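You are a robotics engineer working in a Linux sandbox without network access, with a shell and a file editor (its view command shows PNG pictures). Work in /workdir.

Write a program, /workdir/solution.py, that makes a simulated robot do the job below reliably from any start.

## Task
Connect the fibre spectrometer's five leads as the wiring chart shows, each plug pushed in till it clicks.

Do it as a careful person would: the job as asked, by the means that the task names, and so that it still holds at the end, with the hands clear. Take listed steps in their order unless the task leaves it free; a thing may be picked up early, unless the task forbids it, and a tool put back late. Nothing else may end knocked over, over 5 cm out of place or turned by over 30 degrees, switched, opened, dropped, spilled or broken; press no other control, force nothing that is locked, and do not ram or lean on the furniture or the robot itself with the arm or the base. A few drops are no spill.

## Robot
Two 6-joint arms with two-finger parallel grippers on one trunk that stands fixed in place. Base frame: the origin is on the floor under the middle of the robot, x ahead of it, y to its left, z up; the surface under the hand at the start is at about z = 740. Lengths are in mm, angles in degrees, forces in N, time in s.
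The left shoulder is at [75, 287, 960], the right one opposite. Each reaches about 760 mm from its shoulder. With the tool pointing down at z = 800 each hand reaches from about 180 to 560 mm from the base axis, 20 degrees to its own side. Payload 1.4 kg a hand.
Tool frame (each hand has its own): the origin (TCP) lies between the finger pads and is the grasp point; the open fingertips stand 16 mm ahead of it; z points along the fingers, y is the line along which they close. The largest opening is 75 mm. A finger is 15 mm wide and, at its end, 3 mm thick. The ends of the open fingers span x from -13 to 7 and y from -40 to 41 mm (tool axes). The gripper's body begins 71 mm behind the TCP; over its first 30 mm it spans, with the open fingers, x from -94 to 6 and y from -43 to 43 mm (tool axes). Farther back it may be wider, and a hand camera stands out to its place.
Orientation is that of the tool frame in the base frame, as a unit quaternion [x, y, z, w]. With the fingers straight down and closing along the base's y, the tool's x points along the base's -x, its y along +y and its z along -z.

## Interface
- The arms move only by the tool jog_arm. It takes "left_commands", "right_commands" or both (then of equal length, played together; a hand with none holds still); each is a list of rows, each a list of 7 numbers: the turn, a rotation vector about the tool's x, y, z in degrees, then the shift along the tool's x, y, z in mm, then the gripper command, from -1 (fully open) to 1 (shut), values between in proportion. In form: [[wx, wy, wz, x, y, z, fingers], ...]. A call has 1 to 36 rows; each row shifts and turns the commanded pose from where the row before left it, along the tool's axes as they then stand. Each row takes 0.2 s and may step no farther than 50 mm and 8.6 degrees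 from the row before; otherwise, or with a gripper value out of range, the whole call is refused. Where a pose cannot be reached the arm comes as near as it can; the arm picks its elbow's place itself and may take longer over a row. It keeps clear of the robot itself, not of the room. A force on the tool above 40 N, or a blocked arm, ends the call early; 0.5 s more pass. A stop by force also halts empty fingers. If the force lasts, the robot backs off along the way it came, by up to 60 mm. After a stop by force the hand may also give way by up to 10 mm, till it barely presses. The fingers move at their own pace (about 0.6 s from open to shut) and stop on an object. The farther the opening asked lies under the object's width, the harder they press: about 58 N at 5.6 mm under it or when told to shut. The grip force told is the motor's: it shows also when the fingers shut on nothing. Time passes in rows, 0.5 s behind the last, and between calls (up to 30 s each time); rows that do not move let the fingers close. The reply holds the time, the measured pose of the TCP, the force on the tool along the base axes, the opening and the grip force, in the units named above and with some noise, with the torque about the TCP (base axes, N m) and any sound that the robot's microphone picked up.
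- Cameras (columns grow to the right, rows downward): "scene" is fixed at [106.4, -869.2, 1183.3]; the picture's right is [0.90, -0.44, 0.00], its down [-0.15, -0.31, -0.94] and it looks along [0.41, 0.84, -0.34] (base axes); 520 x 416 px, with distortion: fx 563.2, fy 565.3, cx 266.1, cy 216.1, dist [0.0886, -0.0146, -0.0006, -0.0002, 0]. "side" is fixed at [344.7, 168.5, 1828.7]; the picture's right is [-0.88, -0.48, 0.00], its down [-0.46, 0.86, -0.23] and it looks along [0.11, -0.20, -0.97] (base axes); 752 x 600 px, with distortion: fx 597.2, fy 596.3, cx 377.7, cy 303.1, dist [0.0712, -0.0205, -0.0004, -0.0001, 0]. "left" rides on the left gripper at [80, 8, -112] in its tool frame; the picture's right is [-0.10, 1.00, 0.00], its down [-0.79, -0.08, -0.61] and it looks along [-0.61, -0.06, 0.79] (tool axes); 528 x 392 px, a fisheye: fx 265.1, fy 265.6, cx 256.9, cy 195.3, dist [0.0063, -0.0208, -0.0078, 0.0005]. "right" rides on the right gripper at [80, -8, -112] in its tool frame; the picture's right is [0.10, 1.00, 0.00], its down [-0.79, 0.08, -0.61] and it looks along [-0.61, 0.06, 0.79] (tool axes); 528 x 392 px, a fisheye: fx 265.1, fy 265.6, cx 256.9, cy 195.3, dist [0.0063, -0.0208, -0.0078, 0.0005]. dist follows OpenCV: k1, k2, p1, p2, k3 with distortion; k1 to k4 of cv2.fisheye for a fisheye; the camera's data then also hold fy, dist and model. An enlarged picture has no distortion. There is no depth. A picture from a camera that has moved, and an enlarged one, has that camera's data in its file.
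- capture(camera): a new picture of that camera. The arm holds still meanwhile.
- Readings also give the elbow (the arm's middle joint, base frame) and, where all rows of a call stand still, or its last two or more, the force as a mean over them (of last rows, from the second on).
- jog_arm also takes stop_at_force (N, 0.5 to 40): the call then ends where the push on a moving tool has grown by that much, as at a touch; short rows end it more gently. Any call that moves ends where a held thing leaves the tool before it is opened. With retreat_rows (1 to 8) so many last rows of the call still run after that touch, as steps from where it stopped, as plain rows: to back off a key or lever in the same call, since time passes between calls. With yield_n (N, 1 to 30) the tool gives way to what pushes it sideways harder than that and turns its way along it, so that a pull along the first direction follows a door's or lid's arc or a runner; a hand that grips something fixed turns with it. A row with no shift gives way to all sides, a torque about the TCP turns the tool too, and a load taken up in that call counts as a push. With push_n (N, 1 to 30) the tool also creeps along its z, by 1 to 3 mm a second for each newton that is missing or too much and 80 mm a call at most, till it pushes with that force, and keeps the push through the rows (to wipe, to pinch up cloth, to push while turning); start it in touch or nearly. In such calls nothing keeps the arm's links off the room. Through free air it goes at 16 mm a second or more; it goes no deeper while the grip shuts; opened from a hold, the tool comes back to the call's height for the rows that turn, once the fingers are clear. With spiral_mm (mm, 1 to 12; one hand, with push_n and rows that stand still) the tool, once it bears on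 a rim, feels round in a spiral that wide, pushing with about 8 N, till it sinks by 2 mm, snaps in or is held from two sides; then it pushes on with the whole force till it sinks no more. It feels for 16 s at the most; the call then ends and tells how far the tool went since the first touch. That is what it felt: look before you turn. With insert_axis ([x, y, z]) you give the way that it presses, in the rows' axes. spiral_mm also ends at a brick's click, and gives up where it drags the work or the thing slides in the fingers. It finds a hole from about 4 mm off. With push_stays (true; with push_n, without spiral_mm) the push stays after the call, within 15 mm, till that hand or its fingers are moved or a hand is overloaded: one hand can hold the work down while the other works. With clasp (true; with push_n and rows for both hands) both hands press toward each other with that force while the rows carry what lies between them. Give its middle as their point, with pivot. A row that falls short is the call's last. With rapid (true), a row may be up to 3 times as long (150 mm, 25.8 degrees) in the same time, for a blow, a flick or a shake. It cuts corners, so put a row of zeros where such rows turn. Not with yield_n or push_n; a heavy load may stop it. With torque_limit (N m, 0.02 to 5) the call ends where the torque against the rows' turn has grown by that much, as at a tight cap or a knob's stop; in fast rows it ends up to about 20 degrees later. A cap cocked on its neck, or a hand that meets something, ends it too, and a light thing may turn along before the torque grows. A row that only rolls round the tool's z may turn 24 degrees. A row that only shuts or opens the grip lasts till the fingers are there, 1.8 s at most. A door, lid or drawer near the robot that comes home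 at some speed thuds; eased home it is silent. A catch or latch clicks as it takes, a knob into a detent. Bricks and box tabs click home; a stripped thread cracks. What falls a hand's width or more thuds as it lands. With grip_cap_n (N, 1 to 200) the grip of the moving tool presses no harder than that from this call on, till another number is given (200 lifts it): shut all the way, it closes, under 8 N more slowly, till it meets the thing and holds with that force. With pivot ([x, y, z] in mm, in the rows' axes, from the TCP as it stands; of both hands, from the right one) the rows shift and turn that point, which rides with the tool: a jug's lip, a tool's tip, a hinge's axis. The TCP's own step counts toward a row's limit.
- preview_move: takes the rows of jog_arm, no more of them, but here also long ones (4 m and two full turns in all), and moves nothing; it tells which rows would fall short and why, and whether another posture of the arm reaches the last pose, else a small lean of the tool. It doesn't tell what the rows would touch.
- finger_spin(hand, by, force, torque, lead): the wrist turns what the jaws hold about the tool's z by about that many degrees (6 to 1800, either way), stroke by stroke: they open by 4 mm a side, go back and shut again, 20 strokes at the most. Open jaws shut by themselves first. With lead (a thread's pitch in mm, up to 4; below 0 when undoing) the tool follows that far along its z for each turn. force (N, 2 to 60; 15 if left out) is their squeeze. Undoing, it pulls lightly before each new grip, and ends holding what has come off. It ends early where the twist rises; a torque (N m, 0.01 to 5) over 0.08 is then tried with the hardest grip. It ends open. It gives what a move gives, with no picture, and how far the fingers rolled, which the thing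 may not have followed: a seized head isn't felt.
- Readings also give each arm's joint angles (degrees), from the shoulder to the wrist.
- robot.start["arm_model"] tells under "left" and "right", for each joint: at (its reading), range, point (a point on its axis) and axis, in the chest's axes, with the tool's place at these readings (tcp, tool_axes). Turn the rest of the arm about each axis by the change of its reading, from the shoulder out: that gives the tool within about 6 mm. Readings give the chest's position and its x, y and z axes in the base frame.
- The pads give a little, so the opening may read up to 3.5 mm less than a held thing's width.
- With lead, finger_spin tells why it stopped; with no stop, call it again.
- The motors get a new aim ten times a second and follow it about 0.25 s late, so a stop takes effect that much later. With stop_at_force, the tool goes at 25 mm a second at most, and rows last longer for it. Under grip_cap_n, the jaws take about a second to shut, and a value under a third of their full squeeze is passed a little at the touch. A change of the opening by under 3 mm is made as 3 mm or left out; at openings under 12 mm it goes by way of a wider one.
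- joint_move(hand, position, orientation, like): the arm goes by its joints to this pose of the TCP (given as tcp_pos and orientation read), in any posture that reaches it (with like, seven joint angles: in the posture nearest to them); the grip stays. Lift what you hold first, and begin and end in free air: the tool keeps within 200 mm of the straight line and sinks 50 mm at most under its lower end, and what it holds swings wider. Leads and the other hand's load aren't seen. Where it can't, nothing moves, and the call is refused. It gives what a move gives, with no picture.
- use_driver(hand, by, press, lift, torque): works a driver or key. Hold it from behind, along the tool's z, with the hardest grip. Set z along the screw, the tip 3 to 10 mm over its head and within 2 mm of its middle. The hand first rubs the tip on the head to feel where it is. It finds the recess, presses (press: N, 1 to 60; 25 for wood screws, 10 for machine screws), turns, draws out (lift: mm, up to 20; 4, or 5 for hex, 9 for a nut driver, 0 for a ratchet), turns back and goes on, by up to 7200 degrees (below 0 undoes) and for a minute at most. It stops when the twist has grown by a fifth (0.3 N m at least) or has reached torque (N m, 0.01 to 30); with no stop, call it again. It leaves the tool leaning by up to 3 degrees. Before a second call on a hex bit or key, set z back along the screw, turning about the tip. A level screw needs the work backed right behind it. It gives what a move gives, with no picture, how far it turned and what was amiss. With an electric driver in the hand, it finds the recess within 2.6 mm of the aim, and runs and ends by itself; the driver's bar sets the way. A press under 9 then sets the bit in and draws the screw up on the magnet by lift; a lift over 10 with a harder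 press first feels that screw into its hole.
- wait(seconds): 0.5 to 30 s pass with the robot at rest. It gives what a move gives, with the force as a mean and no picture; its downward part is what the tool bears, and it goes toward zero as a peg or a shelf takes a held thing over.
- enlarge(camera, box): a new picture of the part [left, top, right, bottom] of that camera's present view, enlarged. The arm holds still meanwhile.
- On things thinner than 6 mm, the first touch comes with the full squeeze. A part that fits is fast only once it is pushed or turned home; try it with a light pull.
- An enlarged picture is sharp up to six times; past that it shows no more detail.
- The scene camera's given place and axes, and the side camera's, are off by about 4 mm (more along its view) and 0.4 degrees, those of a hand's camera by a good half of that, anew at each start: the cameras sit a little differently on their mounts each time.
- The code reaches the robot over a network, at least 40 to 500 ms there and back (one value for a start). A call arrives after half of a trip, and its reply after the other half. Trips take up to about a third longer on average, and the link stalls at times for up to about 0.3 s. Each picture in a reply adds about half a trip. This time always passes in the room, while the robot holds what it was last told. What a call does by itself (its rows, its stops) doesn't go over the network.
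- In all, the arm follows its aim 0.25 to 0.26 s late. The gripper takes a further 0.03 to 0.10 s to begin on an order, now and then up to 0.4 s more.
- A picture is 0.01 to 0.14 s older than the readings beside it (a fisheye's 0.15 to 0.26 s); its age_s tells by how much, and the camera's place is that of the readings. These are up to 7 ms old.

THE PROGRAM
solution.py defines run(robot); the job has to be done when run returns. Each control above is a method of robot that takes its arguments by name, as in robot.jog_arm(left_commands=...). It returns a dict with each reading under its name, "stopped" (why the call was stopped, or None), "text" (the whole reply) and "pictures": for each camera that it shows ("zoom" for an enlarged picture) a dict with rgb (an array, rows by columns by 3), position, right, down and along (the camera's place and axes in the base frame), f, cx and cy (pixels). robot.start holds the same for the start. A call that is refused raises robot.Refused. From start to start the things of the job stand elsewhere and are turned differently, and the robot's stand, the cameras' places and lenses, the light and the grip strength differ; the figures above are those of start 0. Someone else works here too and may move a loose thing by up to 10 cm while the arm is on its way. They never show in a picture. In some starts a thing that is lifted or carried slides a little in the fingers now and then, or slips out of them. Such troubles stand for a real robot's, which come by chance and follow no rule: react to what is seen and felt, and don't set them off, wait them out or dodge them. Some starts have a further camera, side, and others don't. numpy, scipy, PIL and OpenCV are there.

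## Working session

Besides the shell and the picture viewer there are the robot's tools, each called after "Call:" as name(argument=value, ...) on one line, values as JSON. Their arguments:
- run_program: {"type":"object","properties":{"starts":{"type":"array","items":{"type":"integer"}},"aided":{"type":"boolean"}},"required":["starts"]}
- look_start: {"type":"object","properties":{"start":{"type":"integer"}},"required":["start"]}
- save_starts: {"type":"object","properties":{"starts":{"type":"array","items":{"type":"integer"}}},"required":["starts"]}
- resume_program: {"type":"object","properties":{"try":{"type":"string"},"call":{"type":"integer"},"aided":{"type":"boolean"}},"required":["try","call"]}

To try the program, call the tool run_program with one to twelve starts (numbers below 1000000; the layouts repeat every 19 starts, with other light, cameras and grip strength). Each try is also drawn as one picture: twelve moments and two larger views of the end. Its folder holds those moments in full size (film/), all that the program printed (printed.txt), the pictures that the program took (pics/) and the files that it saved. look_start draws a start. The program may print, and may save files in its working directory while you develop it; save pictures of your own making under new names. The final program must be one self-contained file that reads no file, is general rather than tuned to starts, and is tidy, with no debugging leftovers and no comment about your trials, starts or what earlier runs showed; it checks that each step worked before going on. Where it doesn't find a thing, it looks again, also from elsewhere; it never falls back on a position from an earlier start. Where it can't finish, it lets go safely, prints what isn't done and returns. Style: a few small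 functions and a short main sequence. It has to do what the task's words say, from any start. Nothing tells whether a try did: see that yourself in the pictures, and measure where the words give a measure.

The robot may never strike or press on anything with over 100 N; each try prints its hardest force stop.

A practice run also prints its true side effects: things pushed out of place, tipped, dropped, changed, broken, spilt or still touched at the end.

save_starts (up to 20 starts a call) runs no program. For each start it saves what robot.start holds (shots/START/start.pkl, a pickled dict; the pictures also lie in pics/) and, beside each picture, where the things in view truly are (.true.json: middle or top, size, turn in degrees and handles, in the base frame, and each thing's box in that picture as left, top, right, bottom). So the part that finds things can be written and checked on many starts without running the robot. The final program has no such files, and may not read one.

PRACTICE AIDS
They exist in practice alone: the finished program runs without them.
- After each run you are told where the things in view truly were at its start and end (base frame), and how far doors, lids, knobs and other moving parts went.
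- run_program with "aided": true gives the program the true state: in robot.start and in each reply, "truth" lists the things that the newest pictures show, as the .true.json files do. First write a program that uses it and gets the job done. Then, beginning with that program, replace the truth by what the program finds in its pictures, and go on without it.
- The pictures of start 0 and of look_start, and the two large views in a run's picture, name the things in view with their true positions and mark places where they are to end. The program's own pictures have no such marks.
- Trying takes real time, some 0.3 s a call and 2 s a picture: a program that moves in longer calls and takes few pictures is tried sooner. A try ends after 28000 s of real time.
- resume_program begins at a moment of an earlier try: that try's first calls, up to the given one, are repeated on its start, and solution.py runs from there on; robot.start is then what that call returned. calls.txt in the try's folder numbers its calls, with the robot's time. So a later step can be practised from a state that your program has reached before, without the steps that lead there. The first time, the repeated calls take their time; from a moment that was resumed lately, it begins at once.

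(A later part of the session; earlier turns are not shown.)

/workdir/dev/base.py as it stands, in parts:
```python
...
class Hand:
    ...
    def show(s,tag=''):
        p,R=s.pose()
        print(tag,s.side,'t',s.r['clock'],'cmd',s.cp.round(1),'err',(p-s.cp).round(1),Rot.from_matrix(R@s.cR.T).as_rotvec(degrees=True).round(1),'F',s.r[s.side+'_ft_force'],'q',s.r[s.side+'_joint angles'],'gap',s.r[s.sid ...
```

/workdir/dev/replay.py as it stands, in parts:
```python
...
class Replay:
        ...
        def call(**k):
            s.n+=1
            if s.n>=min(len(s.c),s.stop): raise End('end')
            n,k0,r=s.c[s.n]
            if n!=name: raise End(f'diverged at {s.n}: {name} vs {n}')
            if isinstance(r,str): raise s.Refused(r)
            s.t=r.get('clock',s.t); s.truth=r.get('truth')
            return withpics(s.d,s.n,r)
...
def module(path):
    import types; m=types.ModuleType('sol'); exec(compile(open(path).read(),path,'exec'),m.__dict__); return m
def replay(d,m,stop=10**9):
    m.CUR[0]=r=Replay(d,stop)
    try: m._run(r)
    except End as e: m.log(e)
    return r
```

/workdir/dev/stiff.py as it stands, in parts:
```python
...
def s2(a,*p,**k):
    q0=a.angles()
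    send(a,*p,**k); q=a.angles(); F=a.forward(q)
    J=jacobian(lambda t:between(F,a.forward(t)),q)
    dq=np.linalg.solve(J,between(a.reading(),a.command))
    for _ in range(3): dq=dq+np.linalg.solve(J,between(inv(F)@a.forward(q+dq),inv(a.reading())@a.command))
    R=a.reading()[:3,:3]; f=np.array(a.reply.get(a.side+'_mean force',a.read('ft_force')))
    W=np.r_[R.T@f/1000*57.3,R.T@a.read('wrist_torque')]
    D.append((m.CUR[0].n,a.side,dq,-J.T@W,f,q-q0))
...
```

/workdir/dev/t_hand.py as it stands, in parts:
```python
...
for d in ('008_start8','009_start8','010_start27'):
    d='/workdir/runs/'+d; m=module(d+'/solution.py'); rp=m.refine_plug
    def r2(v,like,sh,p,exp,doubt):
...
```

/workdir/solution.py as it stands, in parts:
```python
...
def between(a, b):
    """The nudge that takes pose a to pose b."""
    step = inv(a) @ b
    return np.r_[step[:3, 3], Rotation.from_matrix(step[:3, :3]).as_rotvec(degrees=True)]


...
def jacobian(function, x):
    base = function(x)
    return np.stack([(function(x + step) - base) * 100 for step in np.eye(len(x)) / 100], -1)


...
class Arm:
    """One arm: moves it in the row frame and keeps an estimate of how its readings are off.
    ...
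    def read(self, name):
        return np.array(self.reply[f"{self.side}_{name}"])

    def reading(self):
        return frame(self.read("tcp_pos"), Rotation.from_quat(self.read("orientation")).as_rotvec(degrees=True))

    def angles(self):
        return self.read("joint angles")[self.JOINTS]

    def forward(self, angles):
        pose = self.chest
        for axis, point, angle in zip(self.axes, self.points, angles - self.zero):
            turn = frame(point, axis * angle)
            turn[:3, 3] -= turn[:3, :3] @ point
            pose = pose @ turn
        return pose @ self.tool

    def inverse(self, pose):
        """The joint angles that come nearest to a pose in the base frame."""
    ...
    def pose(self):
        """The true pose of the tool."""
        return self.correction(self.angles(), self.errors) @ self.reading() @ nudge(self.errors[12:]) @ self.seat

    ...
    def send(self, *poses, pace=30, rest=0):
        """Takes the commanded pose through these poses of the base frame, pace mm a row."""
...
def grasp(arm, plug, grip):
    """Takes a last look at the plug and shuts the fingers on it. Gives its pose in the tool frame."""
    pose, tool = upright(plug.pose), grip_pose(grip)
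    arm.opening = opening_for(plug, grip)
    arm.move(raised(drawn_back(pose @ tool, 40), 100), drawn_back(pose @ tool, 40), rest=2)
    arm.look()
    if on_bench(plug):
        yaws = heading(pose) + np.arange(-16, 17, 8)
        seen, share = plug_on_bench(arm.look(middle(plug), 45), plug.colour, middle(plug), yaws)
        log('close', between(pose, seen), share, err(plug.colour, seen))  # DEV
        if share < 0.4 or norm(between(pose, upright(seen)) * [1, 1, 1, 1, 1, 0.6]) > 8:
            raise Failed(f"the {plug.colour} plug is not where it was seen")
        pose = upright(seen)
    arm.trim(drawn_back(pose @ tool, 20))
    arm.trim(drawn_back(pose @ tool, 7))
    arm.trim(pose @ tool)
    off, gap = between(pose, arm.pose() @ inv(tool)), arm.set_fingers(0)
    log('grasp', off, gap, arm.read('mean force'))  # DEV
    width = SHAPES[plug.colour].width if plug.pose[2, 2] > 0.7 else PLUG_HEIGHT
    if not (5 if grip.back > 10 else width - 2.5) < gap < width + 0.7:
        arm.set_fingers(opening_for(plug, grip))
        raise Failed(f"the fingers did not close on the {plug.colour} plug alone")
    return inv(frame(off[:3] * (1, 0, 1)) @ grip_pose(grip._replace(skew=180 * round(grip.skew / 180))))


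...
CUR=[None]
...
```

```bash
cd /workdir/dev && cat > blk.py <<'E'
from replay import *
d='/workdir/runs/'+sys.argv[1]
m=module(d+'/solution.py'); call=m.Arm.call
globals().update({k:v for k,v in m.__dict__.items() if not k.startswith('__')})
def c2(a,name,**k):
    r0=a.reading(); q=a.angles(); r=call(a,name,**k)
    if name=='jog_arm' and sys._getframe(2).f_code.co_name=='push_in':
        lead=between(r0,a.command)
        if norm(lead[:3])>float(sys.argv[2]) or r['stopped']:
            print(m.CUR[0].n,a.side[0],len(list(k.values())[0]),round(norm(lead[:3])),round(norm(lead[3:]),1),(a.inverse(a.command)-a.inverse(r0))[1:4],q[3],r[a.side+'_ft_force'],(r['stopped'] or '')[:40],r.get('heard'))
    return r
m.Arm.call=c2; m.print=lambda *a:0; replay(d,m)
E
python3 blk.py 011_start27 66; grep -n "check\|STEP\|FAILED" ../runs/011_start27/log.txt | sed 's/  */ /g' | cut -c1-130 | sed -n 10,60p
```

```text
110 r 4 71 15.6 [ -0.49  -0.91 -14.21] -17.5 [-10.9, -0.8, -6.9]  None
112 r 4 89 18.6 [ -0.52  -1.89 -16.23] -18.3 [-15.6, 0.1, -7.2]  None
114 r 4 101 22.0 [ -0.67  -1.35 -19.92] -17.6 [-15.0, 1.3, -10.8]  None
116 r 4 118 25.4 [ -0.62  -2.15 -22.59] -18.1 [5.3, 0.5, -7.5] stopped in row 4 (right hand): the arm w snap
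153 r 4 66 15.5 [ -0.41  -0.76 -13.21] -6.5 [-12.8, -0.4, -5.0]  None
155 r 4 80 18.9 [ -0.39  -0.83 -16.21] -6.6 [-14.0, 3.5, -6.6]  None
157 r 5 98 22.1 [ -0.22  -2.   -18.55] -7.6 [-21.5, -0.4, -7.0]  snap
195 l 4 71 15.1 [ -0.11  -1.47 -13.37] -8.0 [-8.4, 0.9, -7.1]  snap
233 l 4 72 15.1 [  0.05  -1.84 -13.34] -11.1 [-10.2, -0.3, -6.1]  None
235 l 4 89 18.2 [  0.06  -2.79 -15.46] -11.7 [-23.7, 2.8, 0.3]  snap
274 l 4 72 14.8 [  0.06  -2.34 -12.34] -9.5 [-12.7, 0.6, -5.9]  None
276 l 4 82 17.6 [ -0.09  -1.74 -15.64] -8.6 [-20.2, -0.8, -0.7]  None
278 l 4 96 20.6 [ -0.59  -1.83 -18.04] -8.8 [-14.4, -0.9, -4.8]  None
280 l 4 112 24.6 [ -0.71  -1.52 -22.22] -8.5 [1.9, -1.5, -4.7] stopped in row 4 (left hand): the arm wa None
315 l 4 76 17.1 [ -0.66  -0.63 -15.5 ] -0.4 [-14.5, -0.2, 0.2]  None
317 l 5 99 21.9 [ -0.85  -1.37 -19.17] -1.0 [-17.5, -0.8, -7.4]  None
319 l 4 110 24.7 [ -0.8   -1.51 -21.82] -1.2 [1.2, -2.2, -3.3] stopped in row 4 (left hand): the arm wa None
356 l 4 69 16.0 [ -0.04  -1.09 -13.67] 0.7 [-18.3, -0.9, -2.3]  snap
397 r 4 74 15.6 [ -0.46  -1.7  -13.08] -12.7 [-14.3, -0.7, -7.4]  None
399 r 4 83 17.9 [ -0.33  -1.94 -15.06] -12.7 [-11.7, 1.0, -11.4]  snap
438 r 4 76 15.9 [ -0.64  -1.6  -13.67] -18.8 [-15.0, -0.3, -3.8]  None
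440 r 4 87 18.5 [ -0.6   -1.52 -16.39] -18.6 [-16.3, -0.1, -2.4]  None
442 r 4 104 21.7 [ -0.59  -2.48 -18.63] -19.4 [-12.1, 0.5, -14.5]  snap
498 r 4 68 15.0 [ -0.5   -1.85 -11.06] 1.0 [-16.5, 1.2, -4.9]  None
500 r 3 76 17.5 [ -0.43  -1.44 -13.85] 1.3 [-17.3, 1.8, -0.9]  None
502 r 5 95 21.8 [ -0.8   -1.72 -17.22] 1.1 [-22.9, 2.2, -6.7]  None
504 r 4 105 24.4 [ -0.67  -1.62 -19.99] 1.1 [0.3, 2.5, 0.0] stopped in row 4 (right hand): the arm w None
588 l 4 67 14.0 [  0.92  -2.51 -12.24] -15.0 [-17.0, 0.7, 3.3]  None
590 l 4 82 17.7 [  0.25  -2.05 -15.66] -14.1 [-16.5, -0.4, -3.4]  None
592 l 3 88 19.6 [  0.32  -1.51 -18.25] -13.6 [-17.3, -0.4, 0.4]  None
594 l 5 113 24.8 [ -0.14  -2.12 -22.38] -14.0 [4.4, -1.1, -5.5] stopped in row 5 (left hand): the arm wa None
625 l 5 74 16.4 [  0.24  -1.52 -14.87] -18.1 [-14.5, 0.4, -2.7]  snap
663 r 4 79 12.6 [ 0.3  -7.84 -2.8 ] -14.0 [-22.1, -1.3, 0.7]  snap
704 l 4 74 16.4 [  0.11  -1.07 -15.39] -21.8 [-15.1, -0.4, -0.9]  None
706 l 5 93 20.7 [ -0.13  -1.34 -19.13] -21.6 [-18.7, 1.4, -6.0]  None
708 l 4 101 22.8 [ -0.01  -1.25 -21.43] -21.8 [-23.0, 0.7, -3.7]  None
710 l 3 110 24.9 [ -0.08  -1.23 -23.48] -21.9 [4.2, -1.7, -5.0] stopped in row 3 (left hand): the arm wa None
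761 l 4 79 17.3 [  0.12  -1.41 -15.93] -11.3 [-16.9, 0.3, -0.7]  None
763 l 4 93 20.4 [  0.01  -1.6  -18.71] -11.5 [-18.7, 1.0, -2.0]  None
765 l 4 104 23.0 [ -0.1   -1.73 -20.95] -11.5 [-22.6, 0.9, -3.0]  None
767 l 4 114 25.3 [ -0.13  -1.73 -23.34] -11.4 [1.7, -1.3, -1.9] stopped in row 4 (left hand): the arm wa None
801 l 4 69 15.7 [ -0.86  -0.13 -14.64] -15.2 [-16.6, 0.8, 0.3]  None
803 l 4 77 18.3 [ -1.28   0.67 -17.54] -14.1 [-14.5, 0.0, -4.3]  None
805 l 4 90 21.7 [ -1.26   1.03 -21.3 ] -13.6 [-15.9, -0.5, -3.1]  None
807 l 5 109 25.7 [ -1.45   0.55 -24.7 ] -14.2 [-17.4, -0.1, -4.4]  None
809 l 4 125 29.1 [ -1.52   0.33 -27.79] -14.7 [-10.5, 0.5, 3.5]  None
811 l 6 163 37.3 [ -2.67   0.31 -34.97] -13.2 [-10.1, 0.5, -5.4]  None
823 l 3 110 24.9 [  0.29  -1.42 -23.69] -15.2 [-5.7, -0.4, 4.7]  None
825 l 4 120 27.7 [ -1.13  -0.23 -26.31] -14.7 [-4.8, 0.2, 2.2]  None
827 l 4 130 30.4 [ -1.47   0.35 -29.25] -14.2 [-2.8, 0.3, -5.1]  None
829 l 4 145 33.3 [ -1.34  -0.4  -31.48] -14.6 [-5.4, 0.4, -4.1]  None
831 l 4 159 36.4 [ -1.56  -0.68 -34.16] -14.4 [-10.4, 0.5, -4.3]  None
833 l 4 169 38.4 [ -1.67  -0.99 -35.78] -14.7 [-17.3, 1.3, 2.0]  None
835 l 4 178 41.2 [ -2.4    0.02 -38.75] -13.5 [-17.6, 0.7, 2.9]  None
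837 l 4 196 45.1 [ -3.07   0.23 -42.25] -13.5 [-15.5, -1.3, -5.6]  None
839 l 4 210 48.6 [ -3.19   0.26 -45.61] -13.5 [-19.1, -1.1, -5.0]  None
841 l 4 224 51.8 [ -3.46   0.04 -48.4 ] -14.0 [2.8, -1.2, -5.4] stopped in row 4 (left hand): the arm wa None
877 l 4 76 17.3 [ -0.08  -0.71 -16.37] -24.8 [-18.1, 0.4, 1.6]  None
879 l 4 93 21.3 [ -0.51  -0.57 -20.06] -24.6 [-19.3, -0.2, -3.5]  None
881 l 4 103 23.5 [ -0.36  -0.8  -22.25] -25.0 [-20.0, 1.1, -5.9]  None
883 l 4 116 26.5 [ -0.38  -1.05 -24.95] -25.1 [4.7, -1.3, -5.3] stopped in row 4 (left hand): the arm wa None
111:[283 354s] FAILED stopped in row 3 (left hand): the force on the tool passed its limit at 56 N (the readings are from after th
113:[286 356s] STEP left green [ -66.41 -130.56 5.28] 4.02 Grip(lean=40, back=0, skew=0) Socket(colour='green', name='light source
127:[322 403s] FAILED stopped in row 4 (left hand): the force on the tool passed its limit at 55 N (the readings are from after th
131:[327 406s] STEP left orange [-111.94 -34.1 5.91] 17.8 Grip(lean=40, back=4, skew=0) Socket(colour='orange', name='sample spher
144:[363 452s] check sample sphere IN [-0.08 -0.31 0. -0.61 -0.03 0.02] 0.99
147:[368 460s] STEP right red [-123.03 -468.07 6.42] 10.37 Grip(lean=40, back=4, skew=0) Socket(colour='red', name='spectrometer D
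161:[406 509s] check spectrometer DATA [ 0.18 0.01 0.01 0.03 -0.04 0.21] 0.99
163:[409 513s] STEP right red [ -32.61 -520.58 6.17] 16.44 Grip(lean=40, back=4, skew=0) Socket(colour='red', name='mini computer 
178:[449 564s] check mini computer DATA [-0.85 0.24 -0.03 1.24 -0.01 0.24] 0.99
181:[453 569s] STEP right blue [ -70.95 -287.73 5.83] 0.95 Grip(lean=30, back=0, skew=0) None
186:[469 590s] STEP right green [ -58.87 -225.01 5.8 ] -7.86 Grip(lean=40, back=4, skew=0) Socket(colour='green', name='spectromet
201:[507 639s] FAILED stopped in row 4 (right hand): the force on the tool passed its limit at 50 N (the readings are from after t
204:[511 641s] STEP right blue [-108.35 -281.98 6.28] 0.66 Grip(lean=40, back=0, skew=0) Socket(colour='blue', name='sample sphere
216:[545 685s] check sample sphere OUT [-6. 0. 0. 0. 0. 0.] 0
217:[549 694s] check light source LIGHT [-3.93 0.06 0.01 0.44 -0.01 0.21] 0.79
218:[552 697s] check light source SHUTTER [-6.93 -0.69 -0.04 -0.72 0.06 2.78] 0.79
219:[556 706s] check spectrometer SYNC [-3.9 -0.46 -0.03 -0.23 0.18 -0.3 ] 0.98
220:[560 715s] check sample sphere OUT [-1.26 0.53 -0. -0.8 -0.06 -0.14] 1.0
221:[562 721s] STEP left orange [-17.93 0.01 40.01] 0.21 Grip(lean=40, back=4, skew=0) Socket(colour='orange', name='light source 
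234:[597 767s] FAILED stopped in row 3 (left hand): the force on the tool passed its limit at 48 N (the readings are from after th
235:[597 767s] STEP left green [-20.92 -56.37 39.98] 2.78 Grip(lean=46, back=0, skew=0) Socket(colour='green', name='light source 
247:[632 811s] check light source SHUTTER [ 0.12 0.16 0.01 -0.37 -0.08 -0. ] 1.0
248:[633 815s] STEP right green [ -17.9 -299.59 40.01] -0.3 Grip(lean=46, back=0, skew=0) Socket(colour='green', name='spectromete
261:[670 864s] check spectrometer SYNC [ 0.3 -0.46 -0.03 -0.35 0.13 -0.24] 0.94
262:[674 872s] check light source LIGHT [-4.07 0.13 0.02 -0.1 -0.01 -0.02] 0.62
263:[676 877s] STEP left orange [-18.07 0.14 40.01] -0.02 Grip(lean=46, back=0, skew=0) Socket(colour='orange', name='light source
277:[713 926s] FAILED stopped in row 3 (left hand): the force on the tool passed its limit at 59 N (the readings are from after th
278:[716 929s] check light source LIGHT [-3.8 0.1 0.02 -0.32 -0.04 0.42] 0.78
279:[718 933s] STEP left orange [-17.8 -0. 40.01] 0.42 Grip(lean=40, back=0, skew=-10) Socket(colour='orange', name='light source 
283:[728 947s] FAILED stopped in row 3 (left hand): the force on the tool passed its limit at 50 N (the readings are from after th
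284:[731 950s] check light source LIGHT [-4.06 0.64 0.01 0.47 -0.01 -1.06] 0.6
285:[733 954s] STEP left orange [-18.06 0.9 40.01] -1.06 Grip(lean=40, back=0, skew=0) Socket(colour='orange', name='light source 
299:[770 1002s] FAILED stopped in row 3 (left hand): the force on the tool passed its limit at 66 N (the readings are from after t
300:[773 1005s] check light source LIGHT [-2.73 -0.08 -0.02 0.31 0.06 1. ] 0.52
301:[775 1010s] STEP left orange [-16.72 -0.33 39.99] 1.0 Grip(lean=40, back=4, skew=0) Socket(colour='orange', name='light source
328:[844 1104s] FAILED stopped in row 3 (left hand): the force on the tool passed its limit at 65 N (the readings are from after t
329:[847 1107s] check light source LIGHT [-2.79 0.1 0. 0.02 -0. -0.08] 0.72
330:[849 1111s] STEP left orange [-16.79 0.12 40. ] -0.08 Grip(lean=46, back=0, skew=0) Socket(colour='orange', name='light source
344:[886 1160s] FAILED stopped in row 3 (left hand): the force on the tool passed its limit at 52 N (the readings are from after t
```

```bash
cd /workdir/dev && cat > stiff2.py <<'E'
from replay import *
D=[]
for d in sys.argv[1:]:
    d='/workdir/runs/'+d
    m=module(d+'/solution.py'); sg=m.Arm.sighted; send=m.Arm.send
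    globals().update({k:v for k,v in m.__dict__.items() if not k.startswith('__')})
    def s3(a,*p,**k):
        try: send(a,*p,**k)
        except m.Failed: a.bad=1; raise
    def s2(a):
        T=sg(a); fr=sys._getframe(1).f_locals
        q=a.angles(); F=a.forward(q); J=jacobian(lambda t:between(F,a.forward(t)),q)
        def dqs(rel):
            dq=np.zeros(6)
            for _ in range(12): dq=dq+np.linalg.solve(jacobian(lambda t:between(a.forward(q+dq),a.forward(t)),q+dq),between(inv(F)@a.forward(q+dq),rel))
            return dq
        R=a.reading()[:3,:3]; f=a.read('mean force'); W=np.r_[R.T@f/1000*57.3,R.T@a.read('wrist_torque')]
        if not hasattr(a,'bad'): D.append((m.CUR[0].n,a.side,dqs(inv(a.reading())@a.command),dqs(inv(T)@a.pose()),-J.T@W,f,a.read('wrist_torque'),fr.get('twist')))
        return T
    m.Arm.sighted=s2; m.Arm.send=s3; m.print=lambda *a:0; replay(d,m,int(os.environ.get('N',10**6)))
for n,s,dq,fl,t,f,tq,tw in D[:int(os.environ.get('SHOW',0))]: print(n,s[0],dq[1:4],fl[1:4],t[1:4],f,tq[1],tw[1].round(1))
for side in ('left','right'):
  for j in range(6):
    E=[x for x in D if x[1]==side]
    t=np.array([x[4][j] for x in E]); o=[]
    for k in (2,3):
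        y=np.array([x[k][j] for x in E]); c=np.polyfit(t,y,1); o+=[c,np.std(y-np.polyval(c,t)).round(2)]
    print(side,j,t.std().round(2),*o)
E
N=282 SHOW=50 python3 stiff2.py 011_start27
```

```text
101 r [ 0.11 -0.15 -0.17] [ 0.05 -0.01 -0.1 ] [-0.27 -0.82 -0.41] [-2.22  0.43  0.12] -0.03 0.0
103 r [-0.07  0.16 -2.57] [-0.05  0.01 -0.16] [-0.9  -1.17 -0.6 ] [-1.74 -0.14 -1.45] 0.05 -0.1
105 r [-0.36  0.04 -5.25] [-0.03  0.06 -0.52] [-1.87 -2.49 -1.28] [-3.83 -0.32 -2.93] 0.1 -0.4
107 r [-0.43 -0.36 -7.71] [-0.05  0.   -0.6 ] [-2.07 -3.69 -1.92] [-7.53 -0.03 -1.97] 0.12 -0.7
109 r [ -0.37  -0.62 -10.75] [-0.17 -0.05 -0.66] [-3.25 -4.48 -2.34] [-7.08  0.25 -4.75] 0.26 -0.8
111 r [ -0.61  -1.08 -13.29] [-0.14 -0.08 -0.86] [-4.74 -6.71 -3.45] [-11.11  -0.09  -6.92] 0.25 -1.0
113 r [ -0.68  -1.06 -17.16] [-0.17 -0.27 -0.77] [-6.32 -9.11 -4.66] [-15.47  -0.36  -9.09] 0.28 -1.1
115 r [ -0.8   -1.23 -19.56] [-0.24 -0.27 -0.79] [-6.73 -9.35 -4.84] [-15.17   0.02  -9.76] 0.44 -1.3
186 l [ 0.35 -0.73  0.64] [ 0.07 -0.09 -0.04] [-0.03 -0.19 -0.09] [-0.63 -0.05  0.11] -0.02 0.0
188 l [ 0.06 -0.85 -1.27] [-0.04 -0.02 -0.22] [-1.71 -1.84 -0.91] [-2.12 -0.41 -3.09] 0.09 0.1
190 l [ 0.04 -1.04 -3.05] [-0.06 -0.   -0.34] [-2.03 -2.73 -1.38] [-4.67 -0.18 -2.92] 0.06 0.2
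192 l [ 0.01 -1.15 -5.61] [ 0.05 -0.1  -0.36] [-0.89 -2.5  -1.41] [-7.08  1.25  0.71] 0.1 0.2
194 l [-0.24 -1.02 -9.99] [-0.17 -0.11 -0.5 ] [-5.5  -5.99 -2.97] [-7.65  0.26 -9.63] 0.29 0.0
196 l [ -0.31  -1.53 -12.32] [-0.16 -0.16 -0.61] [-4.82 -5.94 -3.05] [-9.36  0.91 -7.3 ] 0.31 -0.3
224 l [ 0.53 -0.81  0.63] [-0.07  0.02 -0.09] [-0.39 -0.73 -0.36] [-1.6  -0.08 -0.39] -0.03 0.0
226 l [ 0.16 -0.59 -1.63] [-0.13  0.04 -0.14] [-1.75 -1.75 -0.85] [-1.73  0.29 -3.46] 0.07 -0.1
228 l [ 0.1  -0.83 -3.59] [-0.11  0.02 -0.27] [-1.72 -2.47 -1.27] [-4.29  0.12 -2.3 ] 0.08 -0.3
230 l [-0.04 -1.22 -5.88] [-0.08 -0.12 -0.27] [-1.92 -3.01 -1.57] [-5.72  0.33 -2.13] 0.09 -0.4
232 l [-0.06 -1.31 -9.95] [-0.2  -0.14 -0.41] [-4.68 -5.6  -2.82] [-7.87  0.35 -7.7 ] 0.23 -0.4
234 l [ -0.29  -1.64 -12.57] [-0.16 -0.15 -0.66] [-4.47 -5.98 -3.1 ] [-9.7   0.81 -6.28] 0.28 -0.7
236 l [ -0.33  -1.98 -16.11] [ 0.01 -0.23 -0.97] [-3.45 -9.45 -4.35] [-26.22   2.11  -1.17] -1.37 -0.8
265 l [ 0.15 -0.8   0.5 ] [-0.09  0.24 -0.33] [ 0.07 -0.4  -0.23] [-1.47  0.66  0.77] -0.03 0.0
267 l [-0.07 -0.71 -2.05] [-0.05  0.13 -0.48] [-1.2  -1.72 -0.86] [-3.18 -0.33 -1.69] 0.01 -0.1
269 l [-0.05 -0.73 -4.59] [-0.16  0.16 -0.6 ] [-3.04 -3.12 -1.53] [-3.34  0.22 -5.71] 0.17 -0.4
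271 l [-0.09 -1.35 -6.42] [-0.13  0.14 -0.72] [-2.08 -2.85 -1.49] [-4.78  0.35 -2.79] 0.15 -0.7
273 l [ -0.31  -1.44 -10.07] [-0.19  0.05 -0.86] [-4.67 -6.06 -3.07] [-9.63  0.93 -7.  ] 0.21 -0.7
275 l [ -0.4   -1.24 -13.24] [-0.19  0.06 -1.03] [-5.12 -7.39 -3.81] [-13.46   0.53  -6.56] 0.2 -0.8
277 l [ -0.27  -1.6  -15.43] [-0.08  0.02 -1.23] [-2.32 -7.29 -4.07] [-20.34   0.18   2.6 ] 0.06 -1.1
279 l [ -0.56  -1.52 -18.41] [-0.18 -0.02 -1.26] [-5.74 -8.56 -4.47] [-16.21  -0.42  -6.84] 0.28 -1.4
left 0 0.6 [0.17 0.02] 0.1 [0.16 0.03] 0.07
left 1 1.81 [0.12 0.24] 0.14 [ 0.03 -0.02] 0.05
left 2 2.7 [ 0.12 -0.67] 0.2 [0.02 0.07] 0.1
left 3 1.37 [4.18 1.52] 0.89 [ 0.23 -0.07] 0.17
left 4 0.26 [ 4.48 -0.07] 0.28 [0.7  0.01] 0.11
left 5 0.03 [1.06 0.32] 0.17 [ 0.14 -0.11] 0.08
right 0 0.11 [0.16 0.1 ] 0.05 [ 0.1  -0.06] 0.02
right 1 2.28 [ 0.12 -0.01] 0.1 [0.04 0.02] 0.04
right 2 3.14 [0.15 0.19] 0.17 [0.03 0.09] 0.05
right 3 1.61 [3.95 0.07] 0.88 [ 0.14 -0.21] 0.13
right 4 0.05 [1.65 0.34] 0.18 [ 1.32 -0.09] 0.04
right 5 0.02 [ 0.4  -0.02] 0.16 [-1.36  0.03] 0.02
```

```bash
cd /workdir && wc -l src/*.py && cat src/10_core.py src/20_row.py
```

```text
  143 src/10_core.py
  115 src/20_row.py
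  151 src/30_plug.py
  215 src/40_arm.py
  109 src/50_survey.py
  105 src/60_plan.py
  142 src/70_hands.py
   73 src/80_run.py
 1053 total
"""Connects the fibre spectrometer's five leads as the wiring chart shows.

The units are screwed down in one row, so their fronts serve as the reference for everything. The row frame has
its origin on the bench under the LIGHT socket, x into the units, y to the left and z up. Each hand camera finds
its own pose in that frame, and with it the error of its arm's readings. Lengths are in mm, angles in degrees.
"""
from collections import Counter, namedtuple
from functools import cache
from itertools import islice, product

import cv2
import numpy as np
from numpy.linalg import inv, norm
from scipy import ndimage
from scipy.spatial.transform import Rotation

Unit = namedtuple("Unit", "left right height colour")
Socket = namedtuple("Socket", "colour name y")

UNITS = [Unit(222, 126, 75, (50, 50, 48)), Unit(83, -83, 100, (50, 70, 115)), Unit(-123, -231, 85, (135, 135, 130)),
         Unit(-272, -438, 80, (68, 70, 72)), Unit(-480, -588, 75, (108, 110, 112))]
CHART = [Socket("black", "power unit OUT", 160), Socket("black", "light source POWER", 55),
         Socket("orange", "light source LIGHT", 0), Socket("orange", "sample sphere IN", -150),
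         Socket("green", "light source SHUTTER", -55), Socket("green", "spectrometer SYNC", -299.2),
         Socket("blue", "sample sphere OUT", -205), Socket("blue", "spectrometer FIBRE", -355),
         Socket("red", "spectrometer DATA", -410), Socket("red", "mini computer DATA", -520)]
HOLES = {"black": (6.8, 6.8, 3.4), "orange": (4.8, 4.8, 2.4), "green": (13.5, 9.5, 0), "blue": (4.8, 4.8, 2.4),
         "red": (13.5, 6, 0)}
SOCKET_Z = 40
BENCH_Z = 740


class Failed(Exception):
    """A step did not work."""


# ---------------------------------------------------------------- geometry

def frame(shift=(0, 0, 0), turn=(0, 0, 0)):
    """The pose with this origin and rotation vector."""
    pose = np.eye(4)
    pose[:3, :3] = cv2.Rodrigues(np.radians(np.array(turn, float)))[0]
    pose[:3, 3] = shift
    return pose


def from_axes(origin, axes):
    return frame(origin, Rotation.from_matrix(np.transpose(axes)).as_rotvec(degrees=True))


def nudge(six):
    return frame(six[:3], six[3:])


def between(a, b):
    """The nudge that takes pose a to pose b."""
    step = inv(a) @ b
    return np.r_[step[:3, 3], Rotation.from_matrix(step[:3, :3]).as_rotvec(degrees=True)]


def place(pose, points):
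    return np.asarray(points, float) @ pose[:3, :3].T + pose[:3, 3]


def tool_pose(point, lean, yaw=0):
    """The tool at this point, its fingers leaning forward from straight down."""
    return frame(point, (0, 0, yaw)) @ frame(turn=(0, 180 - lean, 0))


def jacobian(function, x):
    base = function(x)
    return np.stack([(function(x + step) - base) * 100 for step in np.eye(len(x)) / 100], -1)


def fit(misfit, covariance, scales, start=0):
    """Robust least squares with a prior about zero; misfit gives one row per measurement, in sigmas."""
    x, prior = np.zeros(len(covariance)) + start, inv(covariance)
    for scale in scales:
        error, slope = misfit(x), jacobian(misfit, x)
        weight = 1 / (1 + (error ** 2).sum(1) / scale ** 2)
        information = prior + np.einsum("n,nki,nkj->ij", weight, slope, slope)
        x = x - np.linalg.solve(information, prior @ x + np.einsum("n,nki,nk->i", weight, slope, error))
    return x, inv(information)


def lattice(centre, right, down, width, height, pitch):
    """Points that cover a rectangle like the pixels of a picture."""
    across, along = (np.arange(-round(size / 2 / pitch), round(size / 2 / pitch) + 1) * pitch
                     for size in (width, height))
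    return np.add(centre, across[None, :, None] * right + along[:, None, None] * down)


def lookup(image, pixels):
    return cv2.remap(image, pixels.astype(np.float32), None, cv2.INTER_LINEAR, borderMode=cv2.BORDER_REPLICATE)


def peak_offset(before, at, after):
    return (before - after) / (2 * np.minimum(before - 2 * at + after, -1e-9))


def best_match(image, pattern):
    """How well a pattern matches, and where: in pixels to the right of and below the middle of the image."""
    match = cv2.matchTemplate(image, pattern, cv2.TM_CCOEFF_NORMED)
    _, best, _, (column, row) = cv2.minMaxLoc(match)
    if not (0 < row < match.shape[0] - 1 and 0 < column < match.shape[1] - 1):
        return 0, 0, 0
    return (best, column + peak_offset(*match[row, column - 1:column + 2]) - match.shape[1] // 2,
            row + peak_offset(*match[row - 1:row + 2, column]) - match.shape[0] // 2)


class View:
    """A hand camera's picture, with the pose of the camera and the arm's readings at the time."""

    def __init__(self, picture, tool=None, angles=None, white=1):
        self.rgb = picture["rgb"].astype(np.float32)
        self.tool, self.angles, self.white = tool, angles, white
        self.focal = np.array([picture["f"], picture.get("fy", picture["f"])])
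        self.fisheye = picture["dist"] if picture.get("model") == "fisheye" else None
        self.centre = np.array([picture["cx"], picture["cy"]]) - (0 if self.fisheye is None else 0.5)
        self.pose = from_axes(picture["position"], [picture[axis] for axis in ("right", "down", "along")])

    def pixels(self, points, pose=None):
        local = place(inv(self.pose if pose is None else pose), points)
        if self.fisheye is None:
            return local[..., :2] / np.maximum(local[..., 2:], 1) * self.focal + self.centre
        radius = norm(local[..., :2], axis=-1, keepdims=True) + 1e-9
        angle = np.minimum(np.arctan2(radius, local[..., 2:]), 1.4)
        bent = angle + sum(k * angle ** (2 * i + 3) for i, k in enumerate(self.fisheye))
        return local[..., :2] / radius * bent * self.focal + self.centre

    def scale(self, point):
        """Pixels to the mm at this point."""
        return self.focal[0] / norm(point - self.pose[:3, 3])

    def shows(self, points):
        pixels = self.pixels(points)
        inside = ((pixels > 1) & (pixels < np.subtract(self.rgb.shape[1::-1], 2))).all(-1)
        return inside & (norm((pixels - self.centre) / self.focal, axis=-1) < (9 if self.fisheye is None else 0.88))

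    def sample(self, points):
        return lookup(self.rgb, self.pixels(points))


# ---------------------------------------------------------------- finding the row of units

Mark = namedtuple("Mark", "centre down grey blur")
RIGHT, DOWN, NEARER = np.array([[0., -1, 0], [0, 0, -1], [-1, 0, 0]])
MARK_PITCH = 0.3


def rounded(y, z, width, height, radius, pitch):
    """How much of each pixel a rounded rectangle covers."""
    a, b = abs(y) - width / 2 + radius, abs(z) - height / 2 + radius
    distance = np.hypot(np.maximum(a, 0), np.maximum(b, 0)) + np.minimum(np.maximum(a, b), 0) - radius
    return np.clip(0.5 - distance / pitch, 0, 1)[..., None]


def draw_fronts(points, pitch):
    """The colours of the units' fronts, without their lettering."""
    y, z = points[..., 1], points[..., 2] - SOCKET_Z
    image = np.full(points.shape, 90.)
    for unit in UNITS:
        image[(y < unit.left) & (y > unit.right)] = unit.colour
    for socket in CHART:
        for shape, grey in ((24.2, 22.2, 3.2), 40), ((23.2, 21.2, 2.8), 135), (HOLES[socket.colour], 45):
            image += (grey - image) * rounded(y - socket.y, z, *shape, pitch)
    return image.astype(np.float32)


def known_marks():
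    """Each socket's plate, and the arrow above it on the unit's top."""
    marks = []
    for socket in CHART:
        unit = next(unit for unit in UNITS if unit.right < socket.y < unit.left)
        centre = np.array([0, socket.y, SOCKET_Z])
        plate = draw_fronts(lattice(centre, RIGHT, DOWN, 29, 27, MARK_PITCH), MARK_PITCH)
        x, y, _ = np.moveaxis(lattice((9.5, 0, 0), RIGHT, NEARER, 18, 11, MARK_PITCH), -1, 0)
        arrow = ((x < 12.3) & (abs(y) < (x - 5) * 0.69)).astype(np.float32)
        marks += [Mark(centre, DOWN, plate.mean(-1), 0),
                  Mark(np.array([9.5, socket.y, unit.height]), NEARER, arrow if unit.colour[0] < 90 else -arrow, 0)]
    return marks


def pixel_size(view, centre, down):
    """How many mm of a face one pixel covers, across and downward."""
    pixels = view.pixels([centre, centre + RIGHT, centre + down])
    return 1 / (norm(pixels[1:] - pixels[0], axis=1) + 1e-6)


def find_mark(view, mark, reach):
    """The pixel at which a mark shows, within reach mm of where it is expected, and how sure that is; or None."""
    size = pixel_size(view, mark.centre, mark.down)
    height, width = (np.array(mark.grey.shape) - 1) * MARK_PITCH
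    corners = [mark.centre + a * width * RIGHT + b * height * mark.down for a, b in product((-.5, .5), repeat=2)]
    facing = (view.pose[:3, 3] - mark.centre) @ np.cross(mark.down, RIGHT) > 0
    if not facing or size.max() > height / 6 or not view.shows(corners).all():
        return None
    seen = view.sample(lattice(mark.centre, RIGHT, mark.down, width + 2 * reach, height + 2 * reach, MARK_PITCH))
    blur = 0.8 * np.sqrt(np.maximum(size ** 2 - mark.blur ** 2, 0.01)) / MARK_PITCH
    best, across, along = best_match(seen.mean(-1), cv2.GaussianBlur(mark.grey, (0, 0), blur[0], sigmaY=blur[1]))
    if best < 0.8:
        return None
    pixel = view.pixels(mark.centre + (across * RIGHT + along * mark.down) * MARK_PITCH)
    return pixel, 0.15 + 0.08 / size.min() + 2 * (1 - best)


def learn_lettering(view, marks):
    """Adds patches of the lettering in a registered view to the marks; they stay in sight when plugs hide plates."""
    for unit, z in product(UNITS, (16, 62)):
        for y in np.arange(unit.right + 13, unit.left - 12, 11):
            centre = np.array([0., y, z])
            points = lattice(centre, RIGHT, DOWN, 16, 13, MARK_PITCH)
            if view.shows(points).all() and all(norm(mark.centre - centre) > 1 for mark in marks):
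                grey = view.sample(points).mean(-1)
                borders = np.r_[grey[:3], grey[-3:]]
                if grey.std() > max(0.12 * grey.mean(), 3 * borders.std()):
                    marks.append(Mark(centre, DOWN, grey, pixel_size(view, centre, DOWN)))


def locate(view, marks, covariance, hint=None):
    """Corrects the view's pose by the marks in it. Gives the nudge, its covariance and how many marks agree."""
    guess, step, spread, agreeing = view.pose, np.zeros(6), covariance, 0
    centres = np.array([mark.centre for mark in marks])
    slope = jacobian(lambda six: place(guess @ nudge(six) @ inv(guess), centres), step)
    if hint is not None:
        view.pose = hint
    for _ in range(3):
        reach = np.clip(3 * np.sqrt(np.einsum("nki,ij,nkj->n", slope, spread, slope)), 2, 16)
        found = [(mark.centre, *hit) for mark, far in zip(marks, reach) if (hit := find_mark(view, mark, far))]
        if len(found) < 2:
            break
        points, pixels, sigmas = map(np.array, zip(*found))

        def misfit(six):
            return (view.pixels(points, guess @ nudge(six)) - pixels) / sigmas[:, None]
        step, spread = fit(misfit, covariance, (30, 10, 5, 2.5, 2.5))
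        agreeing = int((norm(misfit(step), axis=1) < 3).sum())
        view.pose = guess @ nudge(step)
        view.found = (points, pixels, sigmas, misfit(step))  # DEV
    return step, spread, agreeing


def search_unit(view, unit):
    """Likely poses of the camera in the row frame, the best first, from a view whose pose is in the base frame."""
    middle = np.array([0, (unit.left + unit.right) / 2, SOCKET_Z])

    def detail(image):
        return cv2.GaussianBlur(image, (0, 0), 1) - 0.7 * cv2.GaussianBlur(image, (0, 0), 8)
    pattern = detail(draw_fronts(lattice(middle, RIGHT, DOWN, 150, 36, 2), 2))
    guesses = []
    for x, roll in product(range(380, 660, 12), (-5, 0, 5)):
        rolled = frame((x, view.pose[1, 3], BENCH_Z + SOCKET_Z), (roll, 0, 0))
        seen = view.sample(place(rolled, lattice((0, 0, 0), RIGHT, DOWN, 640, 180, 2)))
        best, across, along = best_match(detail(seen), pattern)
        guesses.append((best, inv(rolled @ frame(2 * (across * RIGHT + along * DOWN) - middle)) @ view.pose))
    return [pose for _, pose in sorted(guesses, key=lambda guess: -guess[0])[:4]]
```

```bash
cd /workdir && cat src/30_plug.py
```

```text
# ---------------------------------------------------------------- finding plugs

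# A plug's frame has its origin in the middle of the body's front face, with x along the metal nose.
Plug = namedtuple("Plug", "colour pose")
Shape = namedtuple("Shape", "width nose hue")
SHAPES = {"black": Shape(13, 10, None), "orange": Shape(13, 14, 40), "green": Shape(17, 13, 148),
          "blue": Shape(13, 14, 218), "red": Shape(17, 9, 0)}
PLUG_LENGTH, PLUG_HEIGHT, PLUG_CORNER = 28, 13, 2.6
PLUG_MIDDLE = np.array([-PLUG_LENGTH / 2, 0, 0])


def likeness(view, colour):
    """For each pixel, how much it looks like a lead of this colour."""
    red, green, blue = cv2.split(np.log(cv2.GaussianBlur(view.rgb, (0, 0), 0.7) / view.white + 6))
    chroma = red - (green + blue) / 2 + 0.866j * (green - blue)
    if SHAPES[colour].hue is None:
        return (5.6 - np.maximum(np.maximum(red, green), blue)) * np.clip(2.2 - 4 * abs(chroma), 0, 1)
    off = abs(np.angle(chroma * np.exp(-1j * np.radians(SHAPES[colour].hue)), deg=True))
    return (abs(chroma) * np.clip((24 if SHAPES[colour].hue < 90 else 38) / 10 - off / 10, 0, 1)).astype(np.float32)


@cache
def surfaces(shape):
    """Points on the plug's body, on its boot, and around the first bit of its cable."""
    turn, rise = np.meshgrid(np.radians(np.arange(0, 91, 15)), np.radians(np.arange(0, 91, 15)))
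    octant = np.stack([np.cos(turn) * np.cos(rise), np.sin(turn) * np.cos(rise), np.sin(rise)], -1).reshape(-1, 3)
    corner = np.array([PLUG_LENGTH, shape.width, PLUG_HEIGHT]) / 2 + PLUG_CORNER * (octant - 1)
    body = np.concatenate([corner * signs for signs in product((-1, 1), repeat=3)]) + PLUG_MIDDLE
    around = np.radians(np.arange(0, 360, 10))

    def ring(back, radius):
        return np.stack([np.full(36, -PLUG_LENGTH - back), radius * np.cos(around), radius * np.sin(around)], -1)
    return body, np.r_[ring(0, 4.5), ring(10, 3)], np.r_[ring(10, 2.6), ring(25, 2.6)]


def outline(view, shape, pose, spacing=1.):
    """Points of the plug's frame that lie on its silhouette, and the outward directions there in the picture."""
    parts = surfaces(shape)
    pixels = [view.pixels(place(pose, part)).astype(np.float32) for part in parts]
    hulls = [cv2.convexHull(part, returnPoints=False).ravel() for part in pixels]
    points, normals, scale = [], [], view.scale(pose[:3, 3])
    for i in (0, 1):
        ring = np.r_[hulls[i], hulls[i][0]]
        sides = np.diff(pixels[i][ring], axis=0)
        run = np.r_[0, np.cumsum(norm(sides, axis=1))]
        for at in np.interp(np.arange(0, run[-1] - 1e-3, spacing * scale), run, np.arange(len(run))):
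            k, part = int(at), at % 1
            pixel = (pixels[i][ring[k]] + part * sides[k]).tolist()
            if all(cv2.pointPolygonTest(pixels[j][hulls[j]], pixel, True) < -0.4 * scale for j in (1 - i, 2)):
                points.append(parts[i][ring[k]] * (1 - part) + parts[i][ring[k + 1]] * part)
                normals.append(np.array([sides[k][1], -sides[k][0]]) / norm(sides[k]))
    return np.array(points), np.array(normals)


def search_plug(view, like, shape, poses, shifts, band=1.3):
    """The best of these poses, each tried with all these shifts: how much of its outline shows, and the pose."""
    results = []
    for pose in poses:
        points, normals = outline(view, shape, pose, 1.5)
        pixels = view.pixels(place(pose, points) + shifts[:, None])
        normals = normals * max(band * view.scale(pose[:3, 3]), 1.8)
        scores = np.clip((lookup(like, pixels - normals) - lookup(like, pixels + normals)) / 0.45, -1, 1).mean(1)
        results.append((scores.max(), frame(shifts[scores.argmax()]) @ pose))
    return max(results, key=lambda result: result[0])


def find_edges(view, like, pixels, normals, reach):
    """How far along each normal the plug's edge lies, in pixels, and whether there is a clear one."""
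    steps = np.arange(-int(reach) - 3, int(reach) + 4)
    lines = pixels[:, None] + steps[None, :, None] * normals[:, None]
    beside = normals[:, None, ::-1] * (1, -1)
    colours, kind = (np.mean([lookup(image, lines + k * beside) for k in range(-2, 3)], 0) for image in (view.rgb, like))
    change = norm(ndimage.gaussian_filter1d(colours, 1, axis=1, order=1), axis=-1)
    drop = np.clip(kind[:, :-6] - kind[:, 6:], 0, 0.6)
    before, at, after = change[:, 2:-4], change[:, 3:-3], change[:, 4:-2]
    merit = np.sqrt(at) * drop * (at >= before) * (at > after) * (drop > 0.1) * (at > 1.5)
    best = np.arange(len(pixels)), merit.argmax(1)
    return steps[3:-3][best[1]] + peak_offset(before[best], at[best], after[best]), merit[best] > 0


def refine_plug(view, like, shape, pose, expected, doubt, reaches=(1.6, 0.8, 0.5)):
    """Fits the plug's outline to the picture. Gives its pose, and the share of the outline that agrees."""
    share = 0
    for reach in reaches:
        points, normals = outline(view, shape, pose, 0.7)
        pixels, scale = view.pixels(place(pose, points)), view.scale(pose[:3, 3])
        distance, clear = find_edges(view, like, pixels, normals, max(reach * scale, 2))
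        if clear.sum() < 10:
            return pose, 0
        edges, sigma, start = pixels + distance[:, None] * normals, 0.5 + 0.04 * scale, between(expected, pose)

        def misfit(six):
            off = (view.pixels(place(expected @ nudge(six), points)) - edges) * normals
            return off[clear].sum(1, keepdims=True) / sigma
        six, _ = fit(misfit, np.diag(np.square(doubt)), (4 * reach, 1.5, 1.5), start)
        pose, share = expected @ nudge(six), (abs(misfit(six)) < 2).sum() / len(points)
    dbg('plug', view, shape, pose, edges[clear], normals[clear], misfit(six), share)  # DEV
    return pose, share


def heading(pose):
    return np.degrees(np.arctan2(pose[1, 0], pose[0, 0]))


def lying(middle, yaw, roll=0):
    """The pose of a level plug."""
    return frame(middle, (0, 0, yaw)) @ frame(-PLUG_MIDDLE, (roll, 0, 0))


def blobs(view, colour, points):
    """Those of these points on the bench at which something has a plug's colour and size, the likeliest first."""
    like = lookup(likeness(view, colour), view.pixels(points))
    thick, broad = (cv2.morphologyEx(like, cv2.MORPH_OPEN, cv2.getStructuringElement(cv2.MORPH_ELLIPSE, (size, size)))
                    for size in (5, 17))
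    strength = cv2.GaussianBlur(thick - broad, (0, 0), 3) * view.shows(points)
    peaks = (strength == ndimage.maximum_filter(strength, 15)) & (strength > 0.2)
    dbg('blobs', view, colour, points, strength, peaks)  # DEV
    return points[peaks][np.argsort(-strength[peaks])]


def plug_on_bench(view, colour, near, yaws):
    """The pose of the plug that lies near this point, and the share of its outline that agrees."""
    like, shape, results = likeness(view, colour), SHAPES[colour], []
    shifts = lattice((0, 0, 0), NEARER, RIGHT, 24, 24, 1.2).reshape(-1, 3)
    for height, roll in {shape.width: 90, PLUG_HEIGHT: 0}.items():
        _, pose = search_plug(view, like, shape, [lying((*near[:2], height / 2), yaw, roll) for yaw in yaws], shifts)
        results.append(refine_plug(view, like, shape, pose, pose, (5, 5, 0.5, 3, 2, 10)))
    return max(results, key=lambda result: result[1] + 0.08 * result[0][2, 2])


def plug_in_hand(view, colour, expected):
    """The same for a held plug, seen against the bench. Its top mirrors the fingers, so there darkness tells it."""
    coloured, light = likeness(view, colour), np.log(cv2.GaussianBlur(view.rgb, (0, 0), 1) + 6).mean(-1)
    dark = np.minimum(np.percentile(light[len(light) // 2:], 80) - light, 0.55)
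    poses = [expected @ frame(PLUG_MIDDLE, (0, pitch, 0)) @ frame(-PLUG_MIDDLE) for pitch in range(-20, 17, 2)]
    pose, slides = expected, np.outer(np.arange(-7, 5, 0.4), expected[:3, 2])
    for _ in range(2):
        low, high = view.pixels(place(pose, [(-PLUG_LENGTH, 0, -2), (-PLUG_LENGTH, 0, 5)]))[:, 1]
        rear = np.clip((high - np.arange(len(view.rgb))) / (high - low), 0, 1)[:, None]
        like = (rear * coloured + (1 - rear) * dark).astype(np.float32)
        _, pose = search_plug(view, like, SHAPES[colour], poses, slides, 0.5)
    return refine_plug(view, like, SHAPES[colour], pose, expected, (0.8, 0.4, 2, 0.15, 5, 0.1), (0.8, 0.5, 0.4))


def plug_in_socket(view, colour, home):
    """The same for a plug that sticks in a socket."""
    like = likeness(view, colour)
    _, pose = search_plug(view, like, SHAPES[colour], [home], np.outer(np.arange(-3, 14, 0.5), NEARER))
    return refine_plug(view, like, SHAPES[colour], pose, home, (5, 1, 0.05, 0.5, 0.2, 1))
```

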